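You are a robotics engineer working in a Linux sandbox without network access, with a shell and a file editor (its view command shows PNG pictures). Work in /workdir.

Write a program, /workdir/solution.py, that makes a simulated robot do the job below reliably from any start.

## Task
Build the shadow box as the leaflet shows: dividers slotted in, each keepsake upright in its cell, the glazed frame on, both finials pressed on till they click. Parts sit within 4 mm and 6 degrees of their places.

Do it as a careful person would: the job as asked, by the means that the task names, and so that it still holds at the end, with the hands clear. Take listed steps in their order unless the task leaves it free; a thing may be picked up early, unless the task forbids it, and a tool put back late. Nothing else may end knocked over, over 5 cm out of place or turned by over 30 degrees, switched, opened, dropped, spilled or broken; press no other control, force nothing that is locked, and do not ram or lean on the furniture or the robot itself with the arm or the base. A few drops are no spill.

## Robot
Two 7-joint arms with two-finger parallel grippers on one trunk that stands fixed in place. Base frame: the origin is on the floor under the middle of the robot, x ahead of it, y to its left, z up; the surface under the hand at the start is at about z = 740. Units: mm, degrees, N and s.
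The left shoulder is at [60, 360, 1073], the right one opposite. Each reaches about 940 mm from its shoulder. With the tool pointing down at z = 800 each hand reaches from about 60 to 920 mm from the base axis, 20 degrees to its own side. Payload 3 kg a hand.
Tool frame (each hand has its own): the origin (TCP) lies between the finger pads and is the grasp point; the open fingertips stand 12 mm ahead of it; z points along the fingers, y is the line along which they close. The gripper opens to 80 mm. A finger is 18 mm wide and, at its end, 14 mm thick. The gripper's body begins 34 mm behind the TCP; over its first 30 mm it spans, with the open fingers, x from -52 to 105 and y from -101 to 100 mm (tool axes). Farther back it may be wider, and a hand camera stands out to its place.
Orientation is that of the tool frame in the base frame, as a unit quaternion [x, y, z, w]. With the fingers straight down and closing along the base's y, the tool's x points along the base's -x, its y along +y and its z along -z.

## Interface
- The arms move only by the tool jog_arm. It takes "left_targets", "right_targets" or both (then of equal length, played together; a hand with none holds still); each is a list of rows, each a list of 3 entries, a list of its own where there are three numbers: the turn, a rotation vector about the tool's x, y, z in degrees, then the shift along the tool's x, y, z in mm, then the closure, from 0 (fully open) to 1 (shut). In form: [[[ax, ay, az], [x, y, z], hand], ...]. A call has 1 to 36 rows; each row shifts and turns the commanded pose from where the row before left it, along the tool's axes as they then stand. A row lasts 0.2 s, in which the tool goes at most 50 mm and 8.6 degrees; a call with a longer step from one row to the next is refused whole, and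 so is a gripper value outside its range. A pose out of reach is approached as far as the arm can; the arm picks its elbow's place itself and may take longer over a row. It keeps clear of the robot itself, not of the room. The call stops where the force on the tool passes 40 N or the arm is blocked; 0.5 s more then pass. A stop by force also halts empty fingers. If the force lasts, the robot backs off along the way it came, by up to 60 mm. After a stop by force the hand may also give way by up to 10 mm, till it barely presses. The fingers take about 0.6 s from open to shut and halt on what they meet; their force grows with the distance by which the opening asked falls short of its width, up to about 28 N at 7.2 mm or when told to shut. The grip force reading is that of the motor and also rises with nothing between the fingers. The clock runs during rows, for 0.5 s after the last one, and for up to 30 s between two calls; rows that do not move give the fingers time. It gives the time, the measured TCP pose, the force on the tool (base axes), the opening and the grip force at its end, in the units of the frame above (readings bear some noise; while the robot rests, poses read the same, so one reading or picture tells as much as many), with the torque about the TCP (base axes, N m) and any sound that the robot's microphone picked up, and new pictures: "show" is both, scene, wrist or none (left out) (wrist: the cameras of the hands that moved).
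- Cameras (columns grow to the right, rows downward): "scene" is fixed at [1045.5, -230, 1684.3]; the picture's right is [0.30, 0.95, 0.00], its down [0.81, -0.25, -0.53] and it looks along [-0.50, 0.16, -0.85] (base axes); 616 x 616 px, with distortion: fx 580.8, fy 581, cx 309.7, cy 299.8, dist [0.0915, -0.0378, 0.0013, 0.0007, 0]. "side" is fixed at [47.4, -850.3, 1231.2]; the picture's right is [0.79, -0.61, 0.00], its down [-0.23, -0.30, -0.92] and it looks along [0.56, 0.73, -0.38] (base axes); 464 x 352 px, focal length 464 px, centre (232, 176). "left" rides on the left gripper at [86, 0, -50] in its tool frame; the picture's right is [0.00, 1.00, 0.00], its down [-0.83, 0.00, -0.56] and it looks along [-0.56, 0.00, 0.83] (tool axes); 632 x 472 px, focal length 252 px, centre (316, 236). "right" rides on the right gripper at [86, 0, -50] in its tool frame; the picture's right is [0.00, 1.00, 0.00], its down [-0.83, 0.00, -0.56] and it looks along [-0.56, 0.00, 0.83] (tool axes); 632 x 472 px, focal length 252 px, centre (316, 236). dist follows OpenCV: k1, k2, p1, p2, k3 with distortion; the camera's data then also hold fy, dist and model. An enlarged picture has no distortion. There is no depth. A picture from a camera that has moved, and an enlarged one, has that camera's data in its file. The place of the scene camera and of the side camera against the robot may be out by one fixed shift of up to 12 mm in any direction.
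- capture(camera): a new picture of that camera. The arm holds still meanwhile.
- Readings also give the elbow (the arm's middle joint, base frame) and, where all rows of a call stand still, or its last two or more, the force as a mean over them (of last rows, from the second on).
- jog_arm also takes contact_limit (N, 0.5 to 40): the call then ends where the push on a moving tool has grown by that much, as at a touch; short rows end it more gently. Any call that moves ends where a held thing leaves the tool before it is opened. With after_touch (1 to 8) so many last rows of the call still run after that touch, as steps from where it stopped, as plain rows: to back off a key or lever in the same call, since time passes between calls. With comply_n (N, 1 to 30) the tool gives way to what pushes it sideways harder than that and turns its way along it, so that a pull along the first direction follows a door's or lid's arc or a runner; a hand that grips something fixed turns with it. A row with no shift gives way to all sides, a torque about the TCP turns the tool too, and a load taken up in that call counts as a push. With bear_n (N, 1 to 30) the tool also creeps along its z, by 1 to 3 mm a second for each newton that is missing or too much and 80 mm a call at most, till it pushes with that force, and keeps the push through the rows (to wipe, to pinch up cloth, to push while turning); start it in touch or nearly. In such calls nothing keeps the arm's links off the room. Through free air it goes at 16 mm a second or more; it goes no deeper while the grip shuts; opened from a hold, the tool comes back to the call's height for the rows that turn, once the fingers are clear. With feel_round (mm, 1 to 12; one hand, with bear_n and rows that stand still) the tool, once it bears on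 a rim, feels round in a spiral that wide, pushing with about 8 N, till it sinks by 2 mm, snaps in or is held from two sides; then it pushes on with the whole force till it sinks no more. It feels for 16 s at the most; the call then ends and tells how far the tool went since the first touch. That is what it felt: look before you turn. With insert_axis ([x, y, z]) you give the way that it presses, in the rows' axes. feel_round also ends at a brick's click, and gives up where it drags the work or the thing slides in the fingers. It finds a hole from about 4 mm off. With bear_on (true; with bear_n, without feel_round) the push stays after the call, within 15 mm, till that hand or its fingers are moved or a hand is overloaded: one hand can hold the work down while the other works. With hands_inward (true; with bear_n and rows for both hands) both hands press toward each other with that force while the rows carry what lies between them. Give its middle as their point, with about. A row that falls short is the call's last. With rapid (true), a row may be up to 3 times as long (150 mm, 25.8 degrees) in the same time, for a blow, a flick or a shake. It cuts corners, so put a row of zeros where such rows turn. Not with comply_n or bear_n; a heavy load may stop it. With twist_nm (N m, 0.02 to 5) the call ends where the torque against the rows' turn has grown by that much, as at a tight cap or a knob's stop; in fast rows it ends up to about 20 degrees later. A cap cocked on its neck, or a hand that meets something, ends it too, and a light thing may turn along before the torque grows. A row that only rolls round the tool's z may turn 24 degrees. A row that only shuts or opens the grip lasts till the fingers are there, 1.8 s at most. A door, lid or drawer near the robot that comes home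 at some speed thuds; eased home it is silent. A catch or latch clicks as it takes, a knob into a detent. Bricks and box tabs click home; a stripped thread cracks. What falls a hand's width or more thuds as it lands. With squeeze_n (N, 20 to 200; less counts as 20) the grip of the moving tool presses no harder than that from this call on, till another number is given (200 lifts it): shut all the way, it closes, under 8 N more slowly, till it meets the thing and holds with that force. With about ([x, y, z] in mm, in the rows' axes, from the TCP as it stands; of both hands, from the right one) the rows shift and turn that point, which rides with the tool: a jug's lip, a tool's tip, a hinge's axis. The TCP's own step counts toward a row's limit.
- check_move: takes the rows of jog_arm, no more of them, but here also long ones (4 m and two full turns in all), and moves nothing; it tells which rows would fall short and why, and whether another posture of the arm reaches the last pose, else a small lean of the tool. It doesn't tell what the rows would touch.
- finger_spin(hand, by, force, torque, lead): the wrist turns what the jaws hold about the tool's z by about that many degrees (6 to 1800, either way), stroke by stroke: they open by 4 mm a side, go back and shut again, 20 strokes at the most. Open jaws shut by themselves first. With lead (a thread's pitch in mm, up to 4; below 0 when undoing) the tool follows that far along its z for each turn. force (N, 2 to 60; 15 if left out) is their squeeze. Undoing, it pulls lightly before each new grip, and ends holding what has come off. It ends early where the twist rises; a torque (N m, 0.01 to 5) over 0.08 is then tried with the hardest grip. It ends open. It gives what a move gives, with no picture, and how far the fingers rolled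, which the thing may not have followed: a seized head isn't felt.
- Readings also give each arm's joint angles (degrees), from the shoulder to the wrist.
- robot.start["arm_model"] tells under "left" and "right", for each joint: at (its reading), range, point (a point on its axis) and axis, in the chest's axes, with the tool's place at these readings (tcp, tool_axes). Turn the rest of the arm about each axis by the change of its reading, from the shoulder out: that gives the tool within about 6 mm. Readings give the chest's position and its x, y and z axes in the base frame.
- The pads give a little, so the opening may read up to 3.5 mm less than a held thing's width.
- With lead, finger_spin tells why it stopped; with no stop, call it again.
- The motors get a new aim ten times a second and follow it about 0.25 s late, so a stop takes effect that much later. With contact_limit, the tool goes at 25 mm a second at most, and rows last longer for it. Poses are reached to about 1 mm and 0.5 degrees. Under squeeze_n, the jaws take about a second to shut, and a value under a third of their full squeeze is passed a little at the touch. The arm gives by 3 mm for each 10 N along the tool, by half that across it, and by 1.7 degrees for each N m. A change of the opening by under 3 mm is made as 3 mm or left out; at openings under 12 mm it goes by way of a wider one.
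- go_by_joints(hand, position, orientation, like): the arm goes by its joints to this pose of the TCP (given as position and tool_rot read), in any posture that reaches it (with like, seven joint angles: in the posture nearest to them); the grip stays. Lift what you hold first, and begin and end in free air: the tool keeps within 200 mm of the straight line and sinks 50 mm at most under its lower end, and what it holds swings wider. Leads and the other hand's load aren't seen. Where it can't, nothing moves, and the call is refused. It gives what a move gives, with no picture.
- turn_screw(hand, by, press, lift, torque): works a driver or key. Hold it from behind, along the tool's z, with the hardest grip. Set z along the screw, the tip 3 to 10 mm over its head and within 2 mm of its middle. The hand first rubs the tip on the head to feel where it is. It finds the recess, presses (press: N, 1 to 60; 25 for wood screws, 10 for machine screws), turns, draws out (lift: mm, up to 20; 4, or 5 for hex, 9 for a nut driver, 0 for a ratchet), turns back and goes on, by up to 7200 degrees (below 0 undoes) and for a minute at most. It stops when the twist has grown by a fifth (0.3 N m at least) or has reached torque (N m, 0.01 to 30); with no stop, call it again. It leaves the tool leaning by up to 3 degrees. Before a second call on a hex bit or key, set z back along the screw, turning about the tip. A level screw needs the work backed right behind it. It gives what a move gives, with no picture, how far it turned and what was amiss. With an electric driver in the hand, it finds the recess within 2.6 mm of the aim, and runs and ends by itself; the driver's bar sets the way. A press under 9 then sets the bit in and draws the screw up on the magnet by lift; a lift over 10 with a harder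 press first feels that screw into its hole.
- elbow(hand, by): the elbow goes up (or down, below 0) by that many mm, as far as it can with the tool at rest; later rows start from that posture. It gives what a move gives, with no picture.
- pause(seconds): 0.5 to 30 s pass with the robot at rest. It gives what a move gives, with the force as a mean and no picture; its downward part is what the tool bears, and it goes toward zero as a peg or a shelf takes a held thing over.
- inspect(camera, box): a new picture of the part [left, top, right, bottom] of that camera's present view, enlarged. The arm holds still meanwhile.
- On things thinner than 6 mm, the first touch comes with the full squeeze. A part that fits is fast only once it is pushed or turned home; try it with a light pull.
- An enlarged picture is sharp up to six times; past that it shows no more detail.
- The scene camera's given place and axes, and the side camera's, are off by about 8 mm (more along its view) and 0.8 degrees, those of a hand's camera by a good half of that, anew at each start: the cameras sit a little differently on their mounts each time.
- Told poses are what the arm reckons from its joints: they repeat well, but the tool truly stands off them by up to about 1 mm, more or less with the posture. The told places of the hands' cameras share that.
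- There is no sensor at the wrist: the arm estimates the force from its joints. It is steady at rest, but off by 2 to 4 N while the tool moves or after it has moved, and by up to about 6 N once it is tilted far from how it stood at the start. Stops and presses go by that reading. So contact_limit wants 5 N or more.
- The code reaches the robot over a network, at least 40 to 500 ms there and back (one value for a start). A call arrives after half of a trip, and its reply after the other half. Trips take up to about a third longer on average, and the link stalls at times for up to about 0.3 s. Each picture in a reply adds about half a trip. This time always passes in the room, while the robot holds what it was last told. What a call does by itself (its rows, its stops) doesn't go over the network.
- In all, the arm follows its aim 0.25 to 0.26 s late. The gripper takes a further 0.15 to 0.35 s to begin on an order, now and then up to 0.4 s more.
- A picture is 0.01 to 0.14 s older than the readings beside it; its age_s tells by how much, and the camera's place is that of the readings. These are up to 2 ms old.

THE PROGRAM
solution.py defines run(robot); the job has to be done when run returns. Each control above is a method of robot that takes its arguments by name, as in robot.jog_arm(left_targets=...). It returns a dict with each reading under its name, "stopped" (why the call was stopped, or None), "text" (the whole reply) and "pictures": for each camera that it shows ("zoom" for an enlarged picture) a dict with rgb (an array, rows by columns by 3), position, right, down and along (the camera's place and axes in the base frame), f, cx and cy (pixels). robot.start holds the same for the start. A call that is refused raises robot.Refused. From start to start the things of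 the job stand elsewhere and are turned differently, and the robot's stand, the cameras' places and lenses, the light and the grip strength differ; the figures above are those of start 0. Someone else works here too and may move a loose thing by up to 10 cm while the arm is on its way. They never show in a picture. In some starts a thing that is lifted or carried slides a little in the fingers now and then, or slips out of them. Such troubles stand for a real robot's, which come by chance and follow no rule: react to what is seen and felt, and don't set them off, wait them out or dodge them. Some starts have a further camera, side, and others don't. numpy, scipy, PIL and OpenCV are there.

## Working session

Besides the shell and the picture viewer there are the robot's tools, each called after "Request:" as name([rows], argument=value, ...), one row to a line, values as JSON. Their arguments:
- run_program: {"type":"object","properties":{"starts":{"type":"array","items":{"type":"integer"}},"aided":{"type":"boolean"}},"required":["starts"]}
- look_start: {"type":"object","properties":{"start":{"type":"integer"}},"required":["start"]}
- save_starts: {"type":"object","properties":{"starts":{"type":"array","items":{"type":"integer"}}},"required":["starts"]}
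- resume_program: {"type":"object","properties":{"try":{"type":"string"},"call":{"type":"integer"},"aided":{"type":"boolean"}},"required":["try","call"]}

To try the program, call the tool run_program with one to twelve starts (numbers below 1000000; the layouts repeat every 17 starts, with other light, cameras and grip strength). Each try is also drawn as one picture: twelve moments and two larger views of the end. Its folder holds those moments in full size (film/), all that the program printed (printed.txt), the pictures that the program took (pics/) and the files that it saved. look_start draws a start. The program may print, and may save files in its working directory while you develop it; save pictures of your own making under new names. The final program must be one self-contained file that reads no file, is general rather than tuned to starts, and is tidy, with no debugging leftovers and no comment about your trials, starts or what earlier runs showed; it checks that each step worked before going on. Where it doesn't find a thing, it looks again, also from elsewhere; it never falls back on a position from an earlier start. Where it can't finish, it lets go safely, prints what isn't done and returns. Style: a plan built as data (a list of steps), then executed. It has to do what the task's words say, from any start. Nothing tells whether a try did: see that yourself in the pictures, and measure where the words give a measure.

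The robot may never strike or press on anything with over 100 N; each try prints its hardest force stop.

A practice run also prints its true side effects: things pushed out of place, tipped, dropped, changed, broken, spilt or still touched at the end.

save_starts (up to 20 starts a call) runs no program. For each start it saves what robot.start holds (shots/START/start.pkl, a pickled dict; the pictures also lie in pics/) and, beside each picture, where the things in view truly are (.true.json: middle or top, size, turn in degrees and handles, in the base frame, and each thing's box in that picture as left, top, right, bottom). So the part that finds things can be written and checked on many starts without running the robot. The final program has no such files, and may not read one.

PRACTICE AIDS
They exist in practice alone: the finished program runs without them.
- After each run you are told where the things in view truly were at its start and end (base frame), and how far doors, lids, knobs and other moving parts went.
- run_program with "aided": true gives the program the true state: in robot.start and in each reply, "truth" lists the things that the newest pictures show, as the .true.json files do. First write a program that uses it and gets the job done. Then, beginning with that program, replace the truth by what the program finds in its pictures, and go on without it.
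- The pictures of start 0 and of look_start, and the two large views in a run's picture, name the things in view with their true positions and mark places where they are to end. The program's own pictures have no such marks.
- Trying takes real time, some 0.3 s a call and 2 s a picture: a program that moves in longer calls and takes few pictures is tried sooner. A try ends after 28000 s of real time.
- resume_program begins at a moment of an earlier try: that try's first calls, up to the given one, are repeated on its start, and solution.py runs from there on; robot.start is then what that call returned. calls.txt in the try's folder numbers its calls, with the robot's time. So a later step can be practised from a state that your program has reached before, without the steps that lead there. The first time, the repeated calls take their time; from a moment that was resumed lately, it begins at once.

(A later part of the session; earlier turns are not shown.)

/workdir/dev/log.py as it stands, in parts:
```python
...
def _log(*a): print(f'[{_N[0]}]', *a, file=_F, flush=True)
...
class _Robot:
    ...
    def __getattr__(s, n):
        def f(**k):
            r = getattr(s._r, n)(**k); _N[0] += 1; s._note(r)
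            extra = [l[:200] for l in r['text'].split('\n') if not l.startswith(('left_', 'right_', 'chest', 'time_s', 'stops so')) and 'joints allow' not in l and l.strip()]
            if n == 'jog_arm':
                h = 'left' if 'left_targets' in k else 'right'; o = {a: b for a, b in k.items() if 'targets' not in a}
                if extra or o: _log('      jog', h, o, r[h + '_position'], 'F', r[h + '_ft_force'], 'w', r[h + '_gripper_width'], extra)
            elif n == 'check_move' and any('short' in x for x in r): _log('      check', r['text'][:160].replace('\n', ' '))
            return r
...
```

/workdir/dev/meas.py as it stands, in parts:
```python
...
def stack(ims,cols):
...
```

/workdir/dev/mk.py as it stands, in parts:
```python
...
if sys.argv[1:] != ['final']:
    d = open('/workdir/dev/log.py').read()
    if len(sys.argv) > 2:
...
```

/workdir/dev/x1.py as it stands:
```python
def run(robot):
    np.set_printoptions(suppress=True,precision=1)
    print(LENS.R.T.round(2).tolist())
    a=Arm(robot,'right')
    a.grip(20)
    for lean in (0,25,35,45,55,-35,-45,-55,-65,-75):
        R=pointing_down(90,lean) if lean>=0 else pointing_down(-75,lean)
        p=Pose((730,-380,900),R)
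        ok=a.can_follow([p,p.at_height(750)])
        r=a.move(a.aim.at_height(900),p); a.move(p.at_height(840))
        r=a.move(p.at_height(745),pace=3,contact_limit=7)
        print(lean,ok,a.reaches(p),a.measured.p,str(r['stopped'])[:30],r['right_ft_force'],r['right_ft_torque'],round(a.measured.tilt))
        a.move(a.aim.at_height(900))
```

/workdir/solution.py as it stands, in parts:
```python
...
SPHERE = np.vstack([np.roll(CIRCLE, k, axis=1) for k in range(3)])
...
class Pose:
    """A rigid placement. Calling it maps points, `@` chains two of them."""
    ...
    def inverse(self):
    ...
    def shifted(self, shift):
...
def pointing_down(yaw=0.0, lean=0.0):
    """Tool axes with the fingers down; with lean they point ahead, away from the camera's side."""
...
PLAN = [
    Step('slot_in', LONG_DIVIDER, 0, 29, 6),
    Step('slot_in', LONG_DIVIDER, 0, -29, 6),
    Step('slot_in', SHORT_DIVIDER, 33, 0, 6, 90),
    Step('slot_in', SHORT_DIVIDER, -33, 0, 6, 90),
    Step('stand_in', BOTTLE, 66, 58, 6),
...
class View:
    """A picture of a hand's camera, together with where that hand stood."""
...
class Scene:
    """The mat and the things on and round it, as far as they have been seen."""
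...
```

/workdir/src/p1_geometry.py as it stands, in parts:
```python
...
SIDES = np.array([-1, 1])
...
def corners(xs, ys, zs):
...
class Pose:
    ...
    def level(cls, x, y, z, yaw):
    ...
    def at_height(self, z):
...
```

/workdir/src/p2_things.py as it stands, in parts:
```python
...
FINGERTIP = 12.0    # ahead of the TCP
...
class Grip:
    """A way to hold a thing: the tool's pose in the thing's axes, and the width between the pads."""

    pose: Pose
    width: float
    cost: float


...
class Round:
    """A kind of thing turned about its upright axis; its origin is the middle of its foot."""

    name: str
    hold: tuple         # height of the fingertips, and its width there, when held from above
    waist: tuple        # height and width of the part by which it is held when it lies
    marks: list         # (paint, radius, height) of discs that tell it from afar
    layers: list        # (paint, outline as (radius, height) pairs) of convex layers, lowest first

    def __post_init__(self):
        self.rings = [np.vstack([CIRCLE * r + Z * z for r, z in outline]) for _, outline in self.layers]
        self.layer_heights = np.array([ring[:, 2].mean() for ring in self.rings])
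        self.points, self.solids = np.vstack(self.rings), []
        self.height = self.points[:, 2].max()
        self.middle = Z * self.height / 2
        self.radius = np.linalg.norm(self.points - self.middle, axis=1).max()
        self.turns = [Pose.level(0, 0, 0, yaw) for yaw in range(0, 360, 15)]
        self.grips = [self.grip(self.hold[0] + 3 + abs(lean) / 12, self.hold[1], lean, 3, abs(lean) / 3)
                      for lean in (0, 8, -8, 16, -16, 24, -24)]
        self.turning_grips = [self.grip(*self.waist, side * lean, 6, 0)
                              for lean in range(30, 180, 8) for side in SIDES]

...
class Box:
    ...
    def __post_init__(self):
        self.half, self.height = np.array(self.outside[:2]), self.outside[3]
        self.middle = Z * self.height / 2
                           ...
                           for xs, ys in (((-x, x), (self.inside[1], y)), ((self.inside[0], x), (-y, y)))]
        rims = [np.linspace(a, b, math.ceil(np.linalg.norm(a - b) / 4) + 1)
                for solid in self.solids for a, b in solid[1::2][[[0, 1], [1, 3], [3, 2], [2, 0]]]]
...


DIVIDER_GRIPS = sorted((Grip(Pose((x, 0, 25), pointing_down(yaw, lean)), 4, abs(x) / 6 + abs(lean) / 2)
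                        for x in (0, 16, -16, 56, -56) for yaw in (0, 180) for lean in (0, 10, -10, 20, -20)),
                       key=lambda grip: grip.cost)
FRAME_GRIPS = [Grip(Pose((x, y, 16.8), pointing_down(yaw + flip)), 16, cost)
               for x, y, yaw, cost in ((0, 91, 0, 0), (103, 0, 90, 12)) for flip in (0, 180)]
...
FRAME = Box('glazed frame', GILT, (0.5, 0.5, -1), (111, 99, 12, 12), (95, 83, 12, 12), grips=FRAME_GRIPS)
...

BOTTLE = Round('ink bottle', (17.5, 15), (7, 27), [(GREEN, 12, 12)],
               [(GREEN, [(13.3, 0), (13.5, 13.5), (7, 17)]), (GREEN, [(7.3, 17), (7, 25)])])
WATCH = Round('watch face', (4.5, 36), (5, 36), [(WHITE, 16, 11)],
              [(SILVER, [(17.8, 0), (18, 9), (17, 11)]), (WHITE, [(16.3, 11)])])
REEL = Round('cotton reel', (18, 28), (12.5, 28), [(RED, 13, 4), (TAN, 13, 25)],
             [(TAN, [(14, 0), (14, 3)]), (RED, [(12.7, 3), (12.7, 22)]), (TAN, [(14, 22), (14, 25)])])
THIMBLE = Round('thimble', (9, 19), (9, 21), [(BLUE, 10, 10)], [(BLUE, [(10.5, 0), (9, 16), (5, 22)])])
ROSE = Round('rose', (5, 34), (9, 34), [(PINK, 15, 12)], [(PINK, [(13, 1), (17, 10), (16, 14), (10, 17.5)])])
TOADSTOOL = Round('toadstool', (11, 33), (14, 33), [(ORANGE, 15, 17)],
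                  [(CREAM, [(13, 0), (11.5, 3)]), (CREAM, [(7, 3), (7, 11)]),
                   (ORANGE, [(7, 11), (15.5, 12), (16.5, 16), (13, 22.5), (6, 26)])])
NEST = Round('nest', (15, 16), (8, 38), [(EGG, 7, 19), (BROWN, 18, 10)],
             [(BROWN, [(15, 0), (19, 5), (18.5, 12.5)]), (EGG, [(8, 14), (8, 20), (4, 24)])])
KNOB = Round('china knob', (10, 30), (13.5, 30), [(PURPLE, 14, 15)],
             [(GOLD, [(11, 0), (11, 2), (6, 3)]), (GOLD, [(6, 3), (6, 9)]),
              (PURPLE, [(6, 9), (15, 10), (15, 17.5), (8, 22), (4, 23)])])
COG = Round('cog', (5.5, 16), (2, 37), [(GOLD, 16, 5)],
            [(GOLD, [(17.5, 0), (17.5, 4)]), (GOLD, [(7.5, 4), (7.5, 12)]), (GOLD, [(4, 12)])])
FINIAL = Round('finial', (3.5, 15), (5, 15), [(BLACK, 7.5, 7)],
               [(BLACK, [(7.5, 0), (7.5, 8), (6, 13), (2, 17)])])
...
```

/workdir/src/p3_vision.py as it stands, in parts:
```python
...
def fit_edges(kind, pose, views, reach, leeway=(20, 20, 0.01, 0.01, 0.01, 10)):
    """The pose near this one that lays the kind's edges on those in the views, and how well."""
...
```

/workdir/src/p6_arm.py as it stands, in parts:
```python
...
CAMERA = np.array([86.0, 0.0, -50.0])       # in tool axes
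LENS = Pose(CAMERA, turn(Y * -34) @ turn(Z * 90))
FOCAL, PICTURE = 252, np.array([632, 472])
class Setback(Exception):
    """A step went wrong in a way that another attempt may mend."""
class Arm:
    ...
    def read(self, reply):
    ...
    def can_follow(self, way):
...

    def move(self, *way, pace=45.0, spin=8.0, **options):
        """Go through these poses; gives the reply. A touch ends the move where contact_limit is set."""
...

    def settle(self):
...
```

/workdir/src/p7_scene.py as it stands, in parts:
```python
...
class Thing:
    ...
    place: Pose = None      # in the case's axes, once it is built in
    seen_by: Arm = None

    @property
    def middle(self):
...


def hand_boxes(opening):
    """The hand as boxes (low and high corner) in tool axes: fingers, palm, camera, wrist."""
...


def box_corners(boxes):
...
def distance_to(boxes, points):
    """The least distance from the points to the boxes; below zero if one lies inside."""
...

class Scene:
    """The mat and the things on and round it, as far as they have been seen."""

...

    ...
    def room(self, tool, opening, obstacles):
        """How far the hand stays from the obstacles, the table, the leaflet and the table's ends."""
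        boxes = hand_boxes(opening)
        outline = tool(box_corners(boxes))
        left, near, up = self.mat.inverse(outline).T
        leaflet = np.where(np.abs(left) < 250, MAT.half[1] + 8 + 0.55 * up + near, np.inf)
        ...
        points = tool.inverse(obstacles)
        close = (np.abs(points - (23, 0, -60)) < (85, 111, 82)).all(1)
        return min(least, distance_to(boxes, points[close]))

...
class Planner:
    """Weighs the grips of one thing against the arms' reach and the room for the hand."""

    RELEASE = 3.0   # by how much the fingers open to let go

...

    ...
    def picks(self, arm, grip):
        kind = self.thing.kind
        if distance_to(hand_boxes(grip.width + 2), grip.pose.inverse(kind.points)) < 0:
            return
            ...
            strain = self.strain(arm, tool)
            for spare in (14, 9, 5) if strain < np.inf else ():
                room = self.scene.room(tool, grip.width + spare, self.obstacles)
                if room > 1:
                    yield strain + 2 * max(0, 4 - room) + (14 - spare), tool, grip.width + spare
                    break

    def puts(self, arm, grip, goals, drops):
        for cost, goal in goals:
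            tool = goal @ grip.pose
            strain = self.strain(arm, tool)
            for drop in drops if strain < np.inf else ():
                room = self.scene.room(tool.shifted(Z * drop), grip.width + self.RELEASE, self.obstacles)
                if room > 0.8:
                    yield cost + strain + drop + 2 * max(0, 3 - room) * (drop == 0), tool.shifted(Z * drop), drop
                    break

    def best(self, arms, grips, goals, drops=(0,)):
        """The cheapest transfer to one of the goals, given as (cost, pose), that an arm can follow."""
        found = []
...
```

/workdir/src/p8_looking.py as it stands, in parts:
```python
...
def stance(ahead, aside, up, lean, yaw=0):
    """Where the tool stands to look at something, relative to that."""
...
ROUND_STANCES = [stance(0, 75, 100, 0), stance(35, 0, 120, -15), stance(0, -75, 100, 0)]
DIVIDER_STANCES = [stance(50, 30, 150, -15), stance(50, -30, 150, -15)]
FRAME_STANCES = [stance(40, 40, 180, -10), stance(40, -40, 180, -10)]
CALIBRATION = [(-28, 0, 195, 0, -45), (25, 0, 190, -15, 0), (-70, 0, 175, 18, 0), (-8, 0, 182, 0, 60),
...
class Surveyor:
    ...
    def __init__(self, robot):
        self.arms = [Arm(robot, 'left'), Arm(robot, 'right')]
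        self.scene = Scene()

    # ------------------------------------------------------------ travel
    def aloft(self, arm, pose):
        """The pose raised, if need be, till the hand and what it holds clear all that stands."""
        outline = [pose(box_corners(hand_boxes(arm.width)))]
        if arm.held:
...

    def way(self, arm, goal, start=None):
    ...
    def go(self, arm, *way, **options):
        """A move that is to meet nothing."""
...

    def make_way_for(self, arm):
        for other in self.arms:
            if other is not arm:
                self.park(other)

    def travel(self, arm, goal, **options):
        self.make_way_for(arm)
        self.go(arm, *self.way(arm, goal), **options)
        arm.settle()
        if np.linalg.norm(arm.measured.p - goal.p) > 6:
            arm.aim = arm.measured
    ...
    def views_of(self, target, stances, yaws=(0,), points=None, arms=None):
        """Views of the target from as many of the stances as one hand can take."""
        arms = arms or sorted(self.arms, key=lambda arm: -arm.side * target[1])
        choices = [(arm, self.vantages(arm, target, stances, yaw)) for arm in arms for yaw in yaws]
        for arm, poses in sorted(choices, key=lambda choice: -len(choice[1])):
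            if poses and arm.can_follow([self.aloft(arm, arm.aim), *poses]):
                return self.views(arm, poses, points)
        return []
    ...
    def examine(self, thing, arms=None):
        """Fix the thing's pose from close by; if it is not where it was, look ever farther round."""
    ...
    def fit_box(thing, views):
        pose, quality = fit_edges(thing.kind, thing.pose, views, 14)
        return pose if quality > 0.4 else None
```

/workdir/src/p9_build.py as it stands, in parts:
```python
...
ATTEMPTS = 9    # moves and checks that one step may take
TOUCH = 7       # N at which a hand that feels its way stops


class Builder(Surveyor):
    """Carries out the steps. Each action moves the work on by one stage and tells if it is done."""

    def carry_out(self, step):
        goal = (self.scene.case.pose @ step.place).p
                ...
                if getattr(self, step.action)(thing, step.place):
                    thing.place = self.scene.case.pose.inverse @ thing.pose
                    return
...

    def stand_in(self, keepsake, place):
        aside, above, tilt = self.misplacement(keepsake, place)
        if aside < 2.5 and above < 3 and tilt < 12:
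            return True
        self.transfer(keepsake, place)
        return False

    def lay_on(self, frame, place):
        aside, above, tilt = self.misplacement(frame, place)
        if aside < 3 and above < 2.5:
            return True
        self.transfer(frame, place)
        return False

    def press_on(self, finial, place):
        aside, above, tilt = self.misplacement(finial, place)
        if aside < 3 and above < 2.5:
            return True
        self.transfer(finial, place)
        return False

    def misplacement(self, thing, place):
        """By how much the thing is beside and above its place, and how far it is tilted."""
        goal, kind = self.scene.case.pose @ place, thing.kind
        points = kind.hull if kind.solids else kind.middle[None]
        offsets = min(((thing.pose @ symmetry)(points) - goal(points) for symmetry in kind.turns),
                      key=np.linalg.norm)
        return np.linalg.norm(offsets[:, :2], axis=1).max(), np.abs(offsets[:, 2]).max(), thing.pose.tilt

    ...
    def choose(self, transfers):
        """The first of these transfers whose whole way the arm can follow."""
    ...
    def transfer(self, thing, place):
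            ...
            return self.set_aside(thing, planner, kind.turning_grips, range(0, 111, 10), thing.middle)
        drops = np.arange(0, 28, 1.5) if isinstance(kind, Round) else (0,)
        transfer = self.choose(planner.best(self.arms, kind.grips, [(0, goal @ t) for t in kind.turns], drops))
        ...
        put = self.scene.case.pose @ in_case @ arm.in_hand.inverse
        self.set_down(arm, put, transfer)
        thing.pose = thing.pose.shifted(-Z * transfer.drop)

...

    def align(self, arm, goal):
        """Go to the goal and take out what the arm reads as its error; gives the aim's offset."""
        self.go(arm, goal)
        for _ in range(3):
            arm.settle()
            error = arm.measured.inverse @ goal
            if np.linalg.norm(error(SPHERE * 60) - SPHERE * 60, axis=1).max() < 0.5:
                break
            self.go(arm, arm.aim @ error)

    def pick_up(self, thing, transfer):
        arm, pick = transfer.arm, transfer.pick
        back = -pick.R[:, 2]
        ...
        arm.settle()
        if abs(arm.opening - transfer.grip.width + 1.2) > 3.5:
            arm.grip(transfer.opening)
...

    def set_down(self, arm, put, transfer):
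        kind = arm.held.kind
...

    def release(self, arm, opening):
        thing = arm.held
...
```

View /workdir/view/a.png

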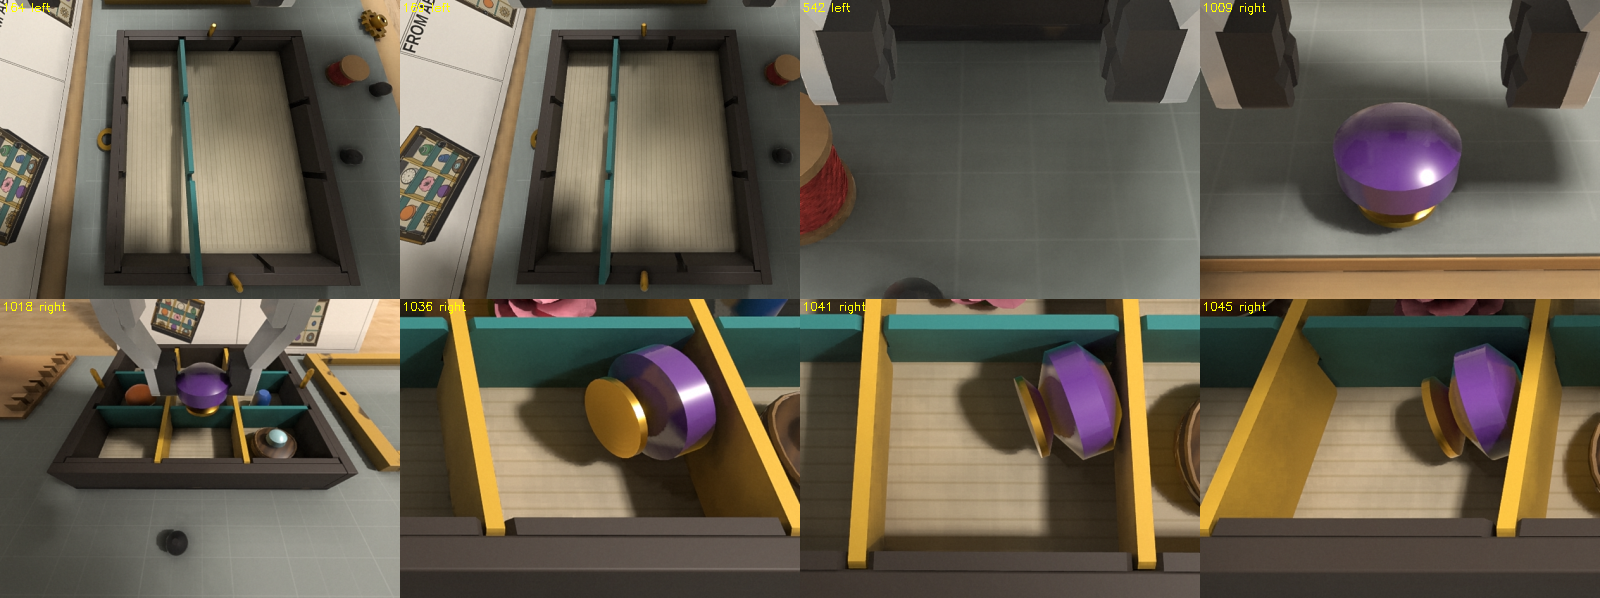

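```bash
cd /workdir; python - <<'E'
s=open('src/p6_arm.py').read()
a=s.index("    def move(self")
s=s[:a]+'''    def move(self, *way, pace=45.0, spin=8.0, rest=0, **options):
        """Go through these poses and stay for `rest` rows; gives the reply. A stop ends the move."""
        rows = self.rows([*way, *way[-1:] * rest], pace, spin)
        for first in range(0, len(rows), 36):
            reply = self.read(self.robot.jog_arm(**{f'{self.name}_targets': rows[first:first + 36]}, **options))
            if reply['stopped']:
                break
        self.aim = self.measured if reply['stopped'] or options.keys() & {'bear_n', 'comply_n'} else way[-1]
        return reply

    def grip(self, width):
        self.width = width
        self.move(self.aim, rest=2)

    def look(self, points=None):
        """A view from the hand's camera at rest, enlarged to these points if any are given."""
        for _ in range(3):
            picture = self.picture(points)
            if np.linalg.norm(picture['position'] - self.measured(CAMERA)) < 0.5:
                break
            self.read(self.robot.pause(seconds=0.5))
        return View(picture, self)

    def picture(self, points):
        if points is None:
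            return self.robot.capture(camera=self.name)['pictures'][self.name]
        seen = (self.measured @ LENS @ self.mount).inverse(points)
        pixels = np.clip(seen[:, :2] / np.maximum(seen[:, 2:], 1) * FOCAL + PICTURE / 2, 0, PICTURE)
        size = PICTURE * np.clip((np.ptp(pixels, axis=0) / PICTURE).max(), 1 / 6, 1)
        low = np.clip((pixels.min(0) + pixels.max(0) - size) / 2, 0, PICTURE - size)
        box = [int(edge) for edge in (*low, *(low + size))]
        return self.robot.inspect(camera=self.name, box=box)['pictures']['zoom']
'''
open('src/p6_arm.py','w').write(s)
s=open('src/p8_looking.py').read()
s=s.replace("""        self.go(arm, *self.way(arm, goal), **options)
        arm.settle()
""","""        self.go(arm, *self.way(arm, goal), rest=3, **options)
""")
s=s.replace("""    def make_way_for(self, arm):
""","""    def make_way_for(self, arm):
        self.active = arm
""").replace("        self.scene = Scene()\n","        self.scene, self.active = Scene(), None\n")
s=s.replace("key=lambda arm: -arm.side * target[1])","key=lambda arm: -arm.side * target[1] - 220 * (arm is self.active))")
s=s.replace("""            if poses and arm.can_follow([self.aloft(arm, arm.aim), *poses]):
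""","""            self.make_way_for(arm)
            if poses and arm.can_follow([self.aloft(arm, arm.aim), *poses]):
""")
s=s.replace("DIVIDER_STANCES = [stance(50, 30, 150, -15), stance(50, -30, 150, -15)]","DIVIDER_STANCES = [stance(15, 35, 140, -15), stance(125, -35, 140, -15)]")
s=s.replace("FRAME_STANCES = [stance(40, 40, 180, -10), stance(40, -40, 180, -10)]","FRAME_STANCES = [stance(25, 45, 190, -15), stance(100, -45, 190, -15)]")
open('src/p8_looking.py','w').write(s)
s=open('src/p9_build.py').read()
a=s.index("    def align(self"); b=s.index("    def pick_up")
s=s[:a]+'''    def align(self, arm, goal):
        """Go to the goal, and again till the arm also reads that it is there."""
        for _ in range(4):
            error = arm.measured.inverse @ goal
            if np.linalg.norm(error(SPHERE * 50) - SPHERE * 50, axis=1).max() < 0.6:
                break
            if arm.aim is goal:
                arm.aim = arm.measured
            self.go(arm, goal, rest=3)
        arm.aim = goal

'''+s[b:]
s=s.replace("        arm.settle()\n","")
open('src/p9_build.py','w').write(s)
E
cat > dev/x2.py <<'E'

def _exp(s, step):
    if PLAN.index(step) != 11: return
    arm = s.arms[1]; s.make_way_for(arm); s.examine(s.scene.case, [arm]); C = s.scene.case.pose
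    for yaw, h in ((0, 10), (20, 10), (30, 10), (37, 10), (45, 10), (90, 10), (37, 5), (37, 15), (37,20)):
        arm.width = 15; g = C @ Pose((0, -58, 6 + h + 12), pointing_down(90 + yaw))
        s.travel(arm, g.shifted(Z * 30)); s.align(arm, g)
        arm.grip(46); r = arm.move(arm.aim, rest=3)
        print(yaw, h, arm.opening, r['right_finger_force'], C.inverse(arm.measured.p), r['right_ft_force'])
        arm.grip(15)
_r2 = run
def run(robot):
    Builder.carry_out = _exp; _r2(robot)
E
python dev/mk.py 016_start1 11; cat dev/x2.py >> solution.py
```

```text
resume at call 898
```

Request:
resume_program(try="runs/016_start1", call=898, aided=true)

```text
start 1: the program ran to its end; ended at 1128 s after 76 calls; force stops 0; side effects: none; picture: runs/017_start1/film.png
truly, at the start (base frame, mm): shadow box case middle [599.0, 0.0, 774.0], turned -90.0 degrees; long teal divider middle [594.0, 270.0, 766.0], turned -90.0 degrees; short yellow divider middle [662.0, 270.0, 766.0], turned -90.0 degrees; long teal divider middle [628.0, 270.0, 766.0], turned -90.0 degrees; short yellow divider middle [696.0, 270.0, 766.0], turned -90.0 degrees; red cotton reel middle [440.0, -70.0, 760.0], turned -90.0 degrees; white watch face middle [478.0, 160.0, 753.0], turned -177.0 degrees; tiny green ink bottle middle [465.0, 394.0, 760.0], turned -85.0 degrees; orange toadstool middle [467.0, 349.0, 761.0], turned -180.0 degrees; pink cast rose middle [450.0, -300.0, 757.0], turned -153.0 degrees; blue thimble middle [389.0, 28.0, 759.0], turned -169.0 degrees; gold cog middle [378.0, -136.0, 752.0], turned -122.0 degrees; purple china knob middle [404.0, -210.0, 759.0], turned -6.0 degrees; small brown nest middle [402.0, 116.0, 760.0], turned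 145.0 degrees; glazed gold frame middle [610.0, -275.0, 754.0], turned -90.0 degrees; black finial middle [453.0, 17.0, 756.0], turned -131.0 degrees
truly, at the end (base frame, mm): shadow box case middle [601.0, -1.0, 774.0], turned -90.0 degrees; long teal divider middle [620.0, -1.0, 767.0], turned -90.0 degrees; short yellow divider middle [592.0, -34.0, 767.0], turned 0.0 degrees; long teal divider middle [563.0, 0.0, 767.0], turned -90.0 degrees; short yellow divider middle [592.0, 32.0, 767.0], turned 0.0 degrees; red cotton reel middle [647.0, 65.0, 766.0], turned -120.0 degrees; white watch face middle [647.0, 0.0, 759.0], turned -175.0 degrees; tiny green ink bottle middle [649.0, -66.0, 766.0], turned -131.0 degrees; orange toadstool middle [589.0, 64.0, 767.0], turned 149.0 degrees; pink cast rose middle [589.0, 0.0, 763.0], turned -152.0 degrees; blue thimble middle [591.0, -67.0, 765.0], turned 149.0 degrees; gold cog middle [378.0, -136.0, 752.0], turned -122.0 degrees; purple china knob middle [404.0, -210.0, 759.0], turned -6.0 degrees; small brown nest middle [532.0, -66.0, 766.0], turned 147.0 degrees; glazed gold frame middle [610.0, -275.0, 754.0], turned -90.0 degrees; black finial middle [453.0, 17.0, 756.0], turned -131.0 degrees
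0 10 36.2 0.1 [  0.3 -57.9  28.4] [-0.5, -0.8, 0.2]
20 10 35.2 0.0 [  0.5 -57.4  27.7] [-0.3, -4.3, 1.4]
30 10 37.8 0.1 [ -0.2 -57.8  28.1] [-1.0, -0.4, 1.2]
37 10 38.4 0.0 [ -0.2 -58.   28.1] [-1.4, 0.2, 1.3]
45 10 35.0 0.1 [ -0.3 -58.   28.3] [-1.6, -1.1, 1.1]
90 10 28.4 0.0 [  0.3 -57.9  28.6] [-2.4, -1.0, 4.2]
37 5 32.2 0.0 [  0.1 -57.3  24.3] [-0.9, -2.8, 3.5]
37 15 40.2 0.1 [ -0.3 -57.9  33.1] [0.1, 0.6, 0.1]
37 20 40.0 0.1 [  0.  -58.2  38.1] [1.1, -0.9, 1.1]
204s cpu 2s
```

```bash
cd /workdir; grep picked runs/016_start1/log.txt | awk '{print $4}' | paste -sd' '; python - <<'E'
s=open('src/p2_things.py').read()
for a,b in [("(17.5, 15), (7, 27)","(17.5, 13.5), (7, 26)"),("(4.5, 36), (5, 36)","(5, 34.8), (5, 34.8)"),("(18, 28), (12.5, 28)","(18, 26.8), (12.5, 26.8)"),
("(9, 19), (9, 21)","(10, 17.8), (9, 19)"),("(5, 34), (9, 34)","(9, 32.2), (9, 32.2)"),("(11, 33), (14, 33)","(11, 31.2), (14, 31.2)"),("(15, 16), (8, 38)","(15, 14.6), (8, 36.6)"),
("(10, 30), (13.5, 30)","(11, 28.5), (13.5, 28.5)"),("(5.5, 16), (2, 37)","(6, 14.8), (2, 35.6)"),("(3.5, 15), (5, 15)","(3.5, 14), (5, 14)"),
("pointing_down(yaw, lean)), 4,","pointing_down(yaw, lean)), 3.5,"),("flip)), 16, cost","flip)), 15.6, cost"),("range(0, 360, 15)]\n        self.grips","range(0, 360, 18)]\n        self.grips"),
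("norm(a - b) / 4)","norm(a - b) / 1.5)"),("and its width there, when","and the opening there, when"),("height and width of the part by","height and opening at the part by"),("and the width between the pads","and the opening that it reads")]:
    assert a in s,a; s=s.replace(a,b)
open('src/p2_things.py','w').write(s)

s=open('src/p7_scene.py').read()
a=s.index("def hand_boxes"); b=s.index("class Scene")
s=s[:a]+'''BODY = np.array([((-26, -101, -110), (26, 101, -36)), ((-52, -45, -110), (0, 45, -43)),
                 ((0, -45, -110), (98, 45, -50)), ((-55, -55, -260), (55, 55, -110))], float)


def hand_outline(opening):
    """The corners of the fingertips, palm, camera and wrist, in tool axes."""
    tips = corners(9 * SIDES, np.outer(SIDES, (opening / 2, opening / 2 + 13.6)).ravel(), (FINGERTIP,))
    return np.vstack([tips, *(corners(*box.T) for box in BODY)])


def hand_distance(opening, points):
    """The least distance of the hand from these points in tool axes; below zero if one lies in it."""
    x, y, z = np.abs(points[:, 0]), np.abs(points[:, 1]) - opening / 2, points[:, 2]
    thickness = 13.6 + 0.62 * np.clip(-3.5 - z, 0, 40)
    fingers = np.stack([x - 9, np.maximum(-y, y - thickness), z - FINGERTIP], 1)
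    beyond = np.vstack([fingers[None], np.maximum(BODY[:, None, 0] - points, points - BODY[:, None, 1])])
    outside = np.sqrt((np.maximum(beyond, 0) ** 2).sum(2))
    return np.where(outside > 0, outside, beyond.max(2)).min(initial=50.0)


'''+s[b:]
s=s.replace("""        boxes = hand_boxes(opening)
        outline = tool(box_corners(boxes))
""","""        outline = tool(hand_outline(opening))
""").replace("distance_to(boxes, points[close])","hand_distance(opening, points[close])")
s=s.replace("close = (np.abs(points - (23, 0, -60)) < (85, 111, 82)).all(1)","close = (np.abs(points) < (17, 70, 20)).all(1) | (points[:, 2] < -20)")
s=s.replace("distance_to(hand_boxes(grip.width + 2), grip.pose.inverse(kind.points)) < 0","hand_distance(grip.width + 4, grip.pose.inverse(kind.points)) < 0")
s=s.replace("RELEASE = 3.0","RELEASE = 4.0")
s=s.replace("for spare in (14, 9, 5) if","for spare in (15, 10, 5) if").replace("(14 - spare)","(15 - spare)").replace("if room > 1:","if room > 0.5:")
a=s.index("    def puts(self"); b=s.index("    def best(self")
s=s[:a]+'''    def puts(self, arm, grip, goals, drops):
        for cost, goal in goals:
            tool = goal @ grip.pose
            strain = self.strain(arm, tool)
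            for drop in drops if strain < np.inf else ():
                room = self.scene.room(tool.shifted(Z * drop), grip.width + self.RELEASE, self.obstacles)
                if room > -0.5 and all(self.scene.room(tool.shifted(Z * (drop + up)), grip.width, self.obstacles) > 1
                                       for up in (0, 8, 16)):
                    yield cost + strain + 2 * drop + 2 * max(0, 2 - room), tool.shifted(Z * drop), drop
                    break

'''+s[b:]
s=s.replace("""    seen_by: Arm = None
""","""    seen_by: Arm = None
    clicked: bool = False
""")
open('src/p7_scene.py','w').write(s)

s=open('src/p8_looking.py').read()
s=s.replace("pose(box_corners(hand_boxes(arm.width)))","pose(hand_outline(arm.width))")
s=s.replace("""        pose, quality = fit_edges(thing.kind, thing.pose, views, 14)
        return pose if quality > 0.4 else None
""","""        kind, pose = thing.kind, thing.pose
        if kind.grips:
            pose = fit_edges(kind, pose, views, 14, (20, 20, 5, 2 if kind is FRAME else 0.01, 4, 10))[0]
            if pose.tilt < 1.2:
                pose = Pose.level(*pose.p, pose.yaw)
        pose, quality = fit_edges(kind, pose, views, 5 if kind.grips else 14)
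        return pose if quality > 0.4 else None
""")
open('src/p8_looking.py','w').write(s)

s=open('src/p9_build.py').read()
s=s.replace("thing.place = self.scene.case.pose.inverse @ thing.pose","thing.pose, thing.place = self.scene.case.pose @ step.place, step.place")
a=s.index("    def stand_in"); b=s.index("    def lay_on")
s=s[:a]+'''    def stand_in(self, keepsake, place):
        aside, above, tilt = self.misplacement(keepsake, place)
        standing = above < 3 and tilt < 12
        if standing and aside < 2.5:
            return True
        if standing and aside < 18:
            self.slide(keepsake, (self.scene.case.pose @ place).p)
        else:
            self.transfer(keepsake, place)
        return False

'''+s[b:]
a=s.index("    def press_on"); b=s.index("    def misplacement")
s=s[:a]+'''    def press_on(self, finial, place):
        aside, above, tilt = self.misplacement(finial, place)
        if aside > 3.5 or above > 5 or tilt > 20:
            finial.clicked = False
            self.transfer(finial, place)
            return False
        if not finial.clicked:
            arm = self.touch_top(finial, (self.scene.case.pose @ place).p)
            for force in (20, 28):
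                finial.clicked = finial.clicked or clicks(arm.move(arm.aim, rest=10, bear_n=force))
            self.go(arm, arm.aim.shifted(Z * 30))
        return finial.clicked

'''+s[b:]
a=s.index("    def set_down"); b=s.index("    def release")
s=s[:a]+'''    def set_down(self, arm, put, transfer, snug=False):
        """Lower the held thing to `put` and let go. A snug place is felt for if the way is blocked."""
        kind = arm.held.kind
        above = {FRAME: 22, FINIAL: 10}.get(kind, 31 - transfer.drop)
        self.go(arm, self.aloft(arm, put))
        self.align(arm, put.shifted(Z * above))
        if snug and kind is FINIAL:
            reply = arm.move(arm.aim, rest=10, bear_n=16, feel_round=4, insert_axis=(-Z @ put.R).tolist())
            arm.held.clicked = clicks(reply)
        else:
            for x, y in FEELING_OFFSETS if snug else FEELING_OFFSETS[:1]:
                goal = put.shifted(Pose(R=(put @ arm.in_hand).R)((x, y, 0)) * (1, 1, 0))
                if x or y:
                    self.go(arm, arm.aim.shifted(Z * 2))
                    self.align(arm, goal.at_height(arm.aim.p[2]))
                arm.move(goal.shifted(-Z), pace=4, contact_limit=TOUCH)
                if arm.measured.p[2] < put.p[2] + 4:
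                    break
        self.release(arm, arm.opening + Planner.RELEASE)

    def touch_top(self, thing, foot):
        """Put shut fingers on top of a round thing whose foot is there; gives the arm."""
        thing.pose = Pose(foot)
        planner = Planner(self.scene, thing)
        grips = [Round.grip(thing.kind.height + 0.3 * abs(lean) + 1, 0, lean, 0, abs(lean)) for lean in (0, 12, -12)]
        transfer = self.choose(planner.best(self.arms, grips, [(0, thing.pose @ t) for t in thing.kind.turns]))
        if not transfer:
            raise Setback(f'no hand can get at the {thing.kind.name}')
        arm = transfer.arm
        arm.width = 0
        self.travel(arm, transfer.put.shifted(Z * 6))
        self.align(arm, arm.aim)
        if not arm.move(arm.aim.shifted(-Z * 14), pace=1.5, contact_limit=5)['stopped']:
            raise Setback(f'the {thing.kind.name} was not felt')
        return arm

    def slide(self, thing, goal):
        """Slide a keepsake along the floor of its cell with a finger on its top."""
        arm = self.touch_top(thing, thing.pose.p)
        arm.move(arm.aim.shifted((goal - thing.pose.p) * (1, 1, 0) - Z * 0.5), pace=1, rest=2)
        thing.pose = Pose(goal)
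        self.go(arm, arm.aim.shifted(Z * 30), pace=10)

'''+s[b:]
s=s.replace("""        self.set_down(arm, put, transfer)
        thing.pose""","""        self.set_down(arm, put, transfer, snug=True)
        thing.pose""")
s=s.replace("transfer.grip.width + 1.2) > 3.5","transfer.grip.width) > 3.5")
s=s.replace("""TOUCH = 7       # N at which a hand that feels its way stops
""","""TOUCH = 7       # N at which a hand that feels its way stops
FEELING_OFFSETS = [(0, 0), (1.3, 0), (-1.3, 0), (0, 1.3), (0, -1.3), (2.6, 0), (-2.6, 0)]


def clicks(reply):
    return any(sound in reply['text'].partition('heard')[2] for sound in ('snap', 'click'))
""")
s=s.replace("np.arange(0, 28, 1.5)","np.arange(0, 28, 2)")
open('src/p9_build.py','w').write(s)
s=open('dev/log.py').read()
s=s.replace("if extra or o: _log('      jog', h, o,","if 'heard' in r['text']: _log('KEYS', [k for k in r if not k.startswith(('left', 'right', 'chest'))])\n                if extra or o: _log('      jog', h, o,").replace("[l[:200] for l","[l.replace('the force on the tool changed by as much as was asked; the commanded pose now lies on the ', 'TOUCH ')[:300] for l")
open('dev/log.py','w').write(s)
E
python dev/mk.py 016_start1 11; cat > dev/lg.sh <<'E'
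#!/bin/bash
# lg.sh run from to [width]
awk -F'[][]' -v a=$2 -v b=$3 '$2>=a && $2<=b' /workdir/runs/$1/log.txt | sed "s/{'contact_limit': 7}/CL/; s/true tilt/tt/; s/stopped in row [0-9]* ([a-z]* hand)//; s/TOUCH.*\"/TOUCH/" | tr -s ' ' | cut -c1-${4:-190}
E
chmod +x dev/lg.sh
```

```text
3.6 3.6 3.4 3.6 3.4 13.6 34.2 26.8 17.6 32.2 31.2 15.2 28.6
resume at call 898
```

Request:
resume_program(try="runs/016_start1", call=898, aided=true)

```text
start 1: the program ran to its end; ended at 1617 s after 555 calls; force stops 1, the hardest at 40 N; side effects: none; picture: runs/018_start1/film.png
truly, at the start (base frame, mm): shadow box case middle [599.0, 0.0, 774.0], turned -90.0 degrees; long teal divider middle [594.0, 270.0, 766.0], turned -90.0 degrees; short yellow divider middle [662.0, 270.0, 766.0], turned -90.0 degrees; long teal divider middle [628.0, 270.0, 766.0], turned -90.0 degrees; short yellow divider middle [696.0, 270.0, 766.0], turned -90.0 degrees; red cotton reel middle [440.0, -70.0, 760.0], turned -90.0 degrees; white watch face middle [478.0, 160.0, 753.0], turned -177.0 degrees; tiny green ink bottle middle [465.0, 394.0, 760.0], turned -85.0 degrees; orange toadstool middle [467.0, 349.0, 761.0], turned -180.0 degrees; pink cast rose middle [450.0, -300.0, 757.0], turned -153.0 degrees; blue thimble middle [389.0, 28.0, 759.0], turned -169.0 degrees; gold cog middle [378.0, -136.0, 752.0], turned -122.0 degrees; purple china knob middle [404.0, -210.0, 759.0], turned -6.0 degrees; small brown nest middle [402.0, 116.0, 760.0], turned 145.0 degrees; glazed gold frame middle [610.0, -275.0, 754.0], turned -90.0 degrees; black finial middle [453.0, 17.0, 756.0], turned -131.0 degrees
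truly, at the end (base frame, mm): shadow box case middle [590.0, -1.0, 774.0], turned -95.0 degrees; long teal divider middle [610.0, -3.0, 767.0], turned -95.0 degrees; short yellow divider middle [578.0, -34.0, 767.0], turned -5.0 degrees; long teal divider middle [552.0, 2.0, 767.0], turned -95.0 degrees; short yellow divider middle [584.0, 33.0, 767.0], turned -5.0 degrees; red cotton reel middle [645.0, 60.0, 766.0], turned -126.0 degrees; white watch face middle [639.0, -7.0, 759.0], turned 178.0 degrees; tiny green ink bottle middle [632.0, -75.0, 766.0], turned -138.0 degrees; orange toadstool middle [587.0, 66.0, 767.0], turned 144.0 degrees; pink cast rose middle [580.0, 1.0, 763.0], turned -158.0 degrees; blue thimble middle [574.0, -68.0, 765.0], turned 142.0 degrees; gold cog middle [528.0, 70.0, 760.0], turned -127.0 degrees; purple china knob middle [523.0, 6.0, 765.0], turned -46.0 degrees; small brown nest middle [517.0, -63.0, 766.0], turned 141.0 degrees; glazed gold frame middle [582.0, -1.0, 788.0], turned -95.0 degrees; black finial middle [572.0, -103.0, 803.0], turned -136.0 degrees
Stopped: the left hand fell short. Not done: finial at (-103, 0) in the case
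961s cpu 26s 1004:stopped in row 3 (right hand): the force on t; 1036:stopped in row 3 (right hand): the force on t; 1235:the right hand fell short; 1405:the left hand fell short; 1426:the left hand fell short; 1450:the left hand fell short
```

```bash
cd /workdir && ls && ls runs && wc -l src/* && cat dev/lg.sh && cat dev/mk.py
```

```text
dev
pics
runs
shots
solution.py
src
start0
truth_all.txt
view
002_start1
003_start1
004_start1
005_start1
006_start1
007_start1
008_start1
009_start1
010_start1
011_start1
012_start20
012_start23
012_start33
013_start37
013_start40
013_start41
013_start42
013_start43
013_start44
013_start45
013_start46
013_start47
013_start49
013_start50
014_start12
015_start1
016_start1
017_start1
018_start1
   15 src/p0_head.py
   83 src/p1_geometry.py
  200 src/p2_things.py
  175 src/p3_vision.py
  104 src/p4_round.py
   72 src/p5_search.py
  102 src/p6_arm.py
  171 src/p7_scene.py
  259 src/p8_looking.py
  255 src/p9_build.py
 1436 total
#!/bin/bash
# lg.sh run from to [width]
awk -F'[][]' -v a=$2 -v b=$3 '$2>=a && $2<=b' /workdir/runs/$1/log.txt | sed "s/{'contact_limit': 7}/CL/; s/true tilt/tt/; s/stopped in row [0-9]* ([a-z]* hand)//; s/TOUCH.*\"/TOUCH/" | tr -s ' ' | cut -c1-${4:-190}
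"""mk.py [final] | [run first last]: assemble solution.py"""
import sys, glob, pickle
s = ''.join(open(n).read() for n in sorted(glob.glob('/workdir/src/p*.py')))
if sys.argv[1:] != ['final']:
    d = open('/workdir/dev/log.py').read()
    if len(sys.argv) > 2:
        first = int(sys.argv[2]); n, st = pickle.load(open(f'/workdir/runs/{sys.argv[1]}/log.pkl', 'rb'))['states'][first]
        d = d.replace('#RESUME#', f'RESUME = {pickle.dumps((first, n, st))!r}; LAST = {sys.argv[3] if len(sys.argv) > 3 else 99}'); print('resume at call', n)
    s += d
open('/workdir/solution.py', 'w').write(s); compile(s, 'solution.py', 'exec')
```

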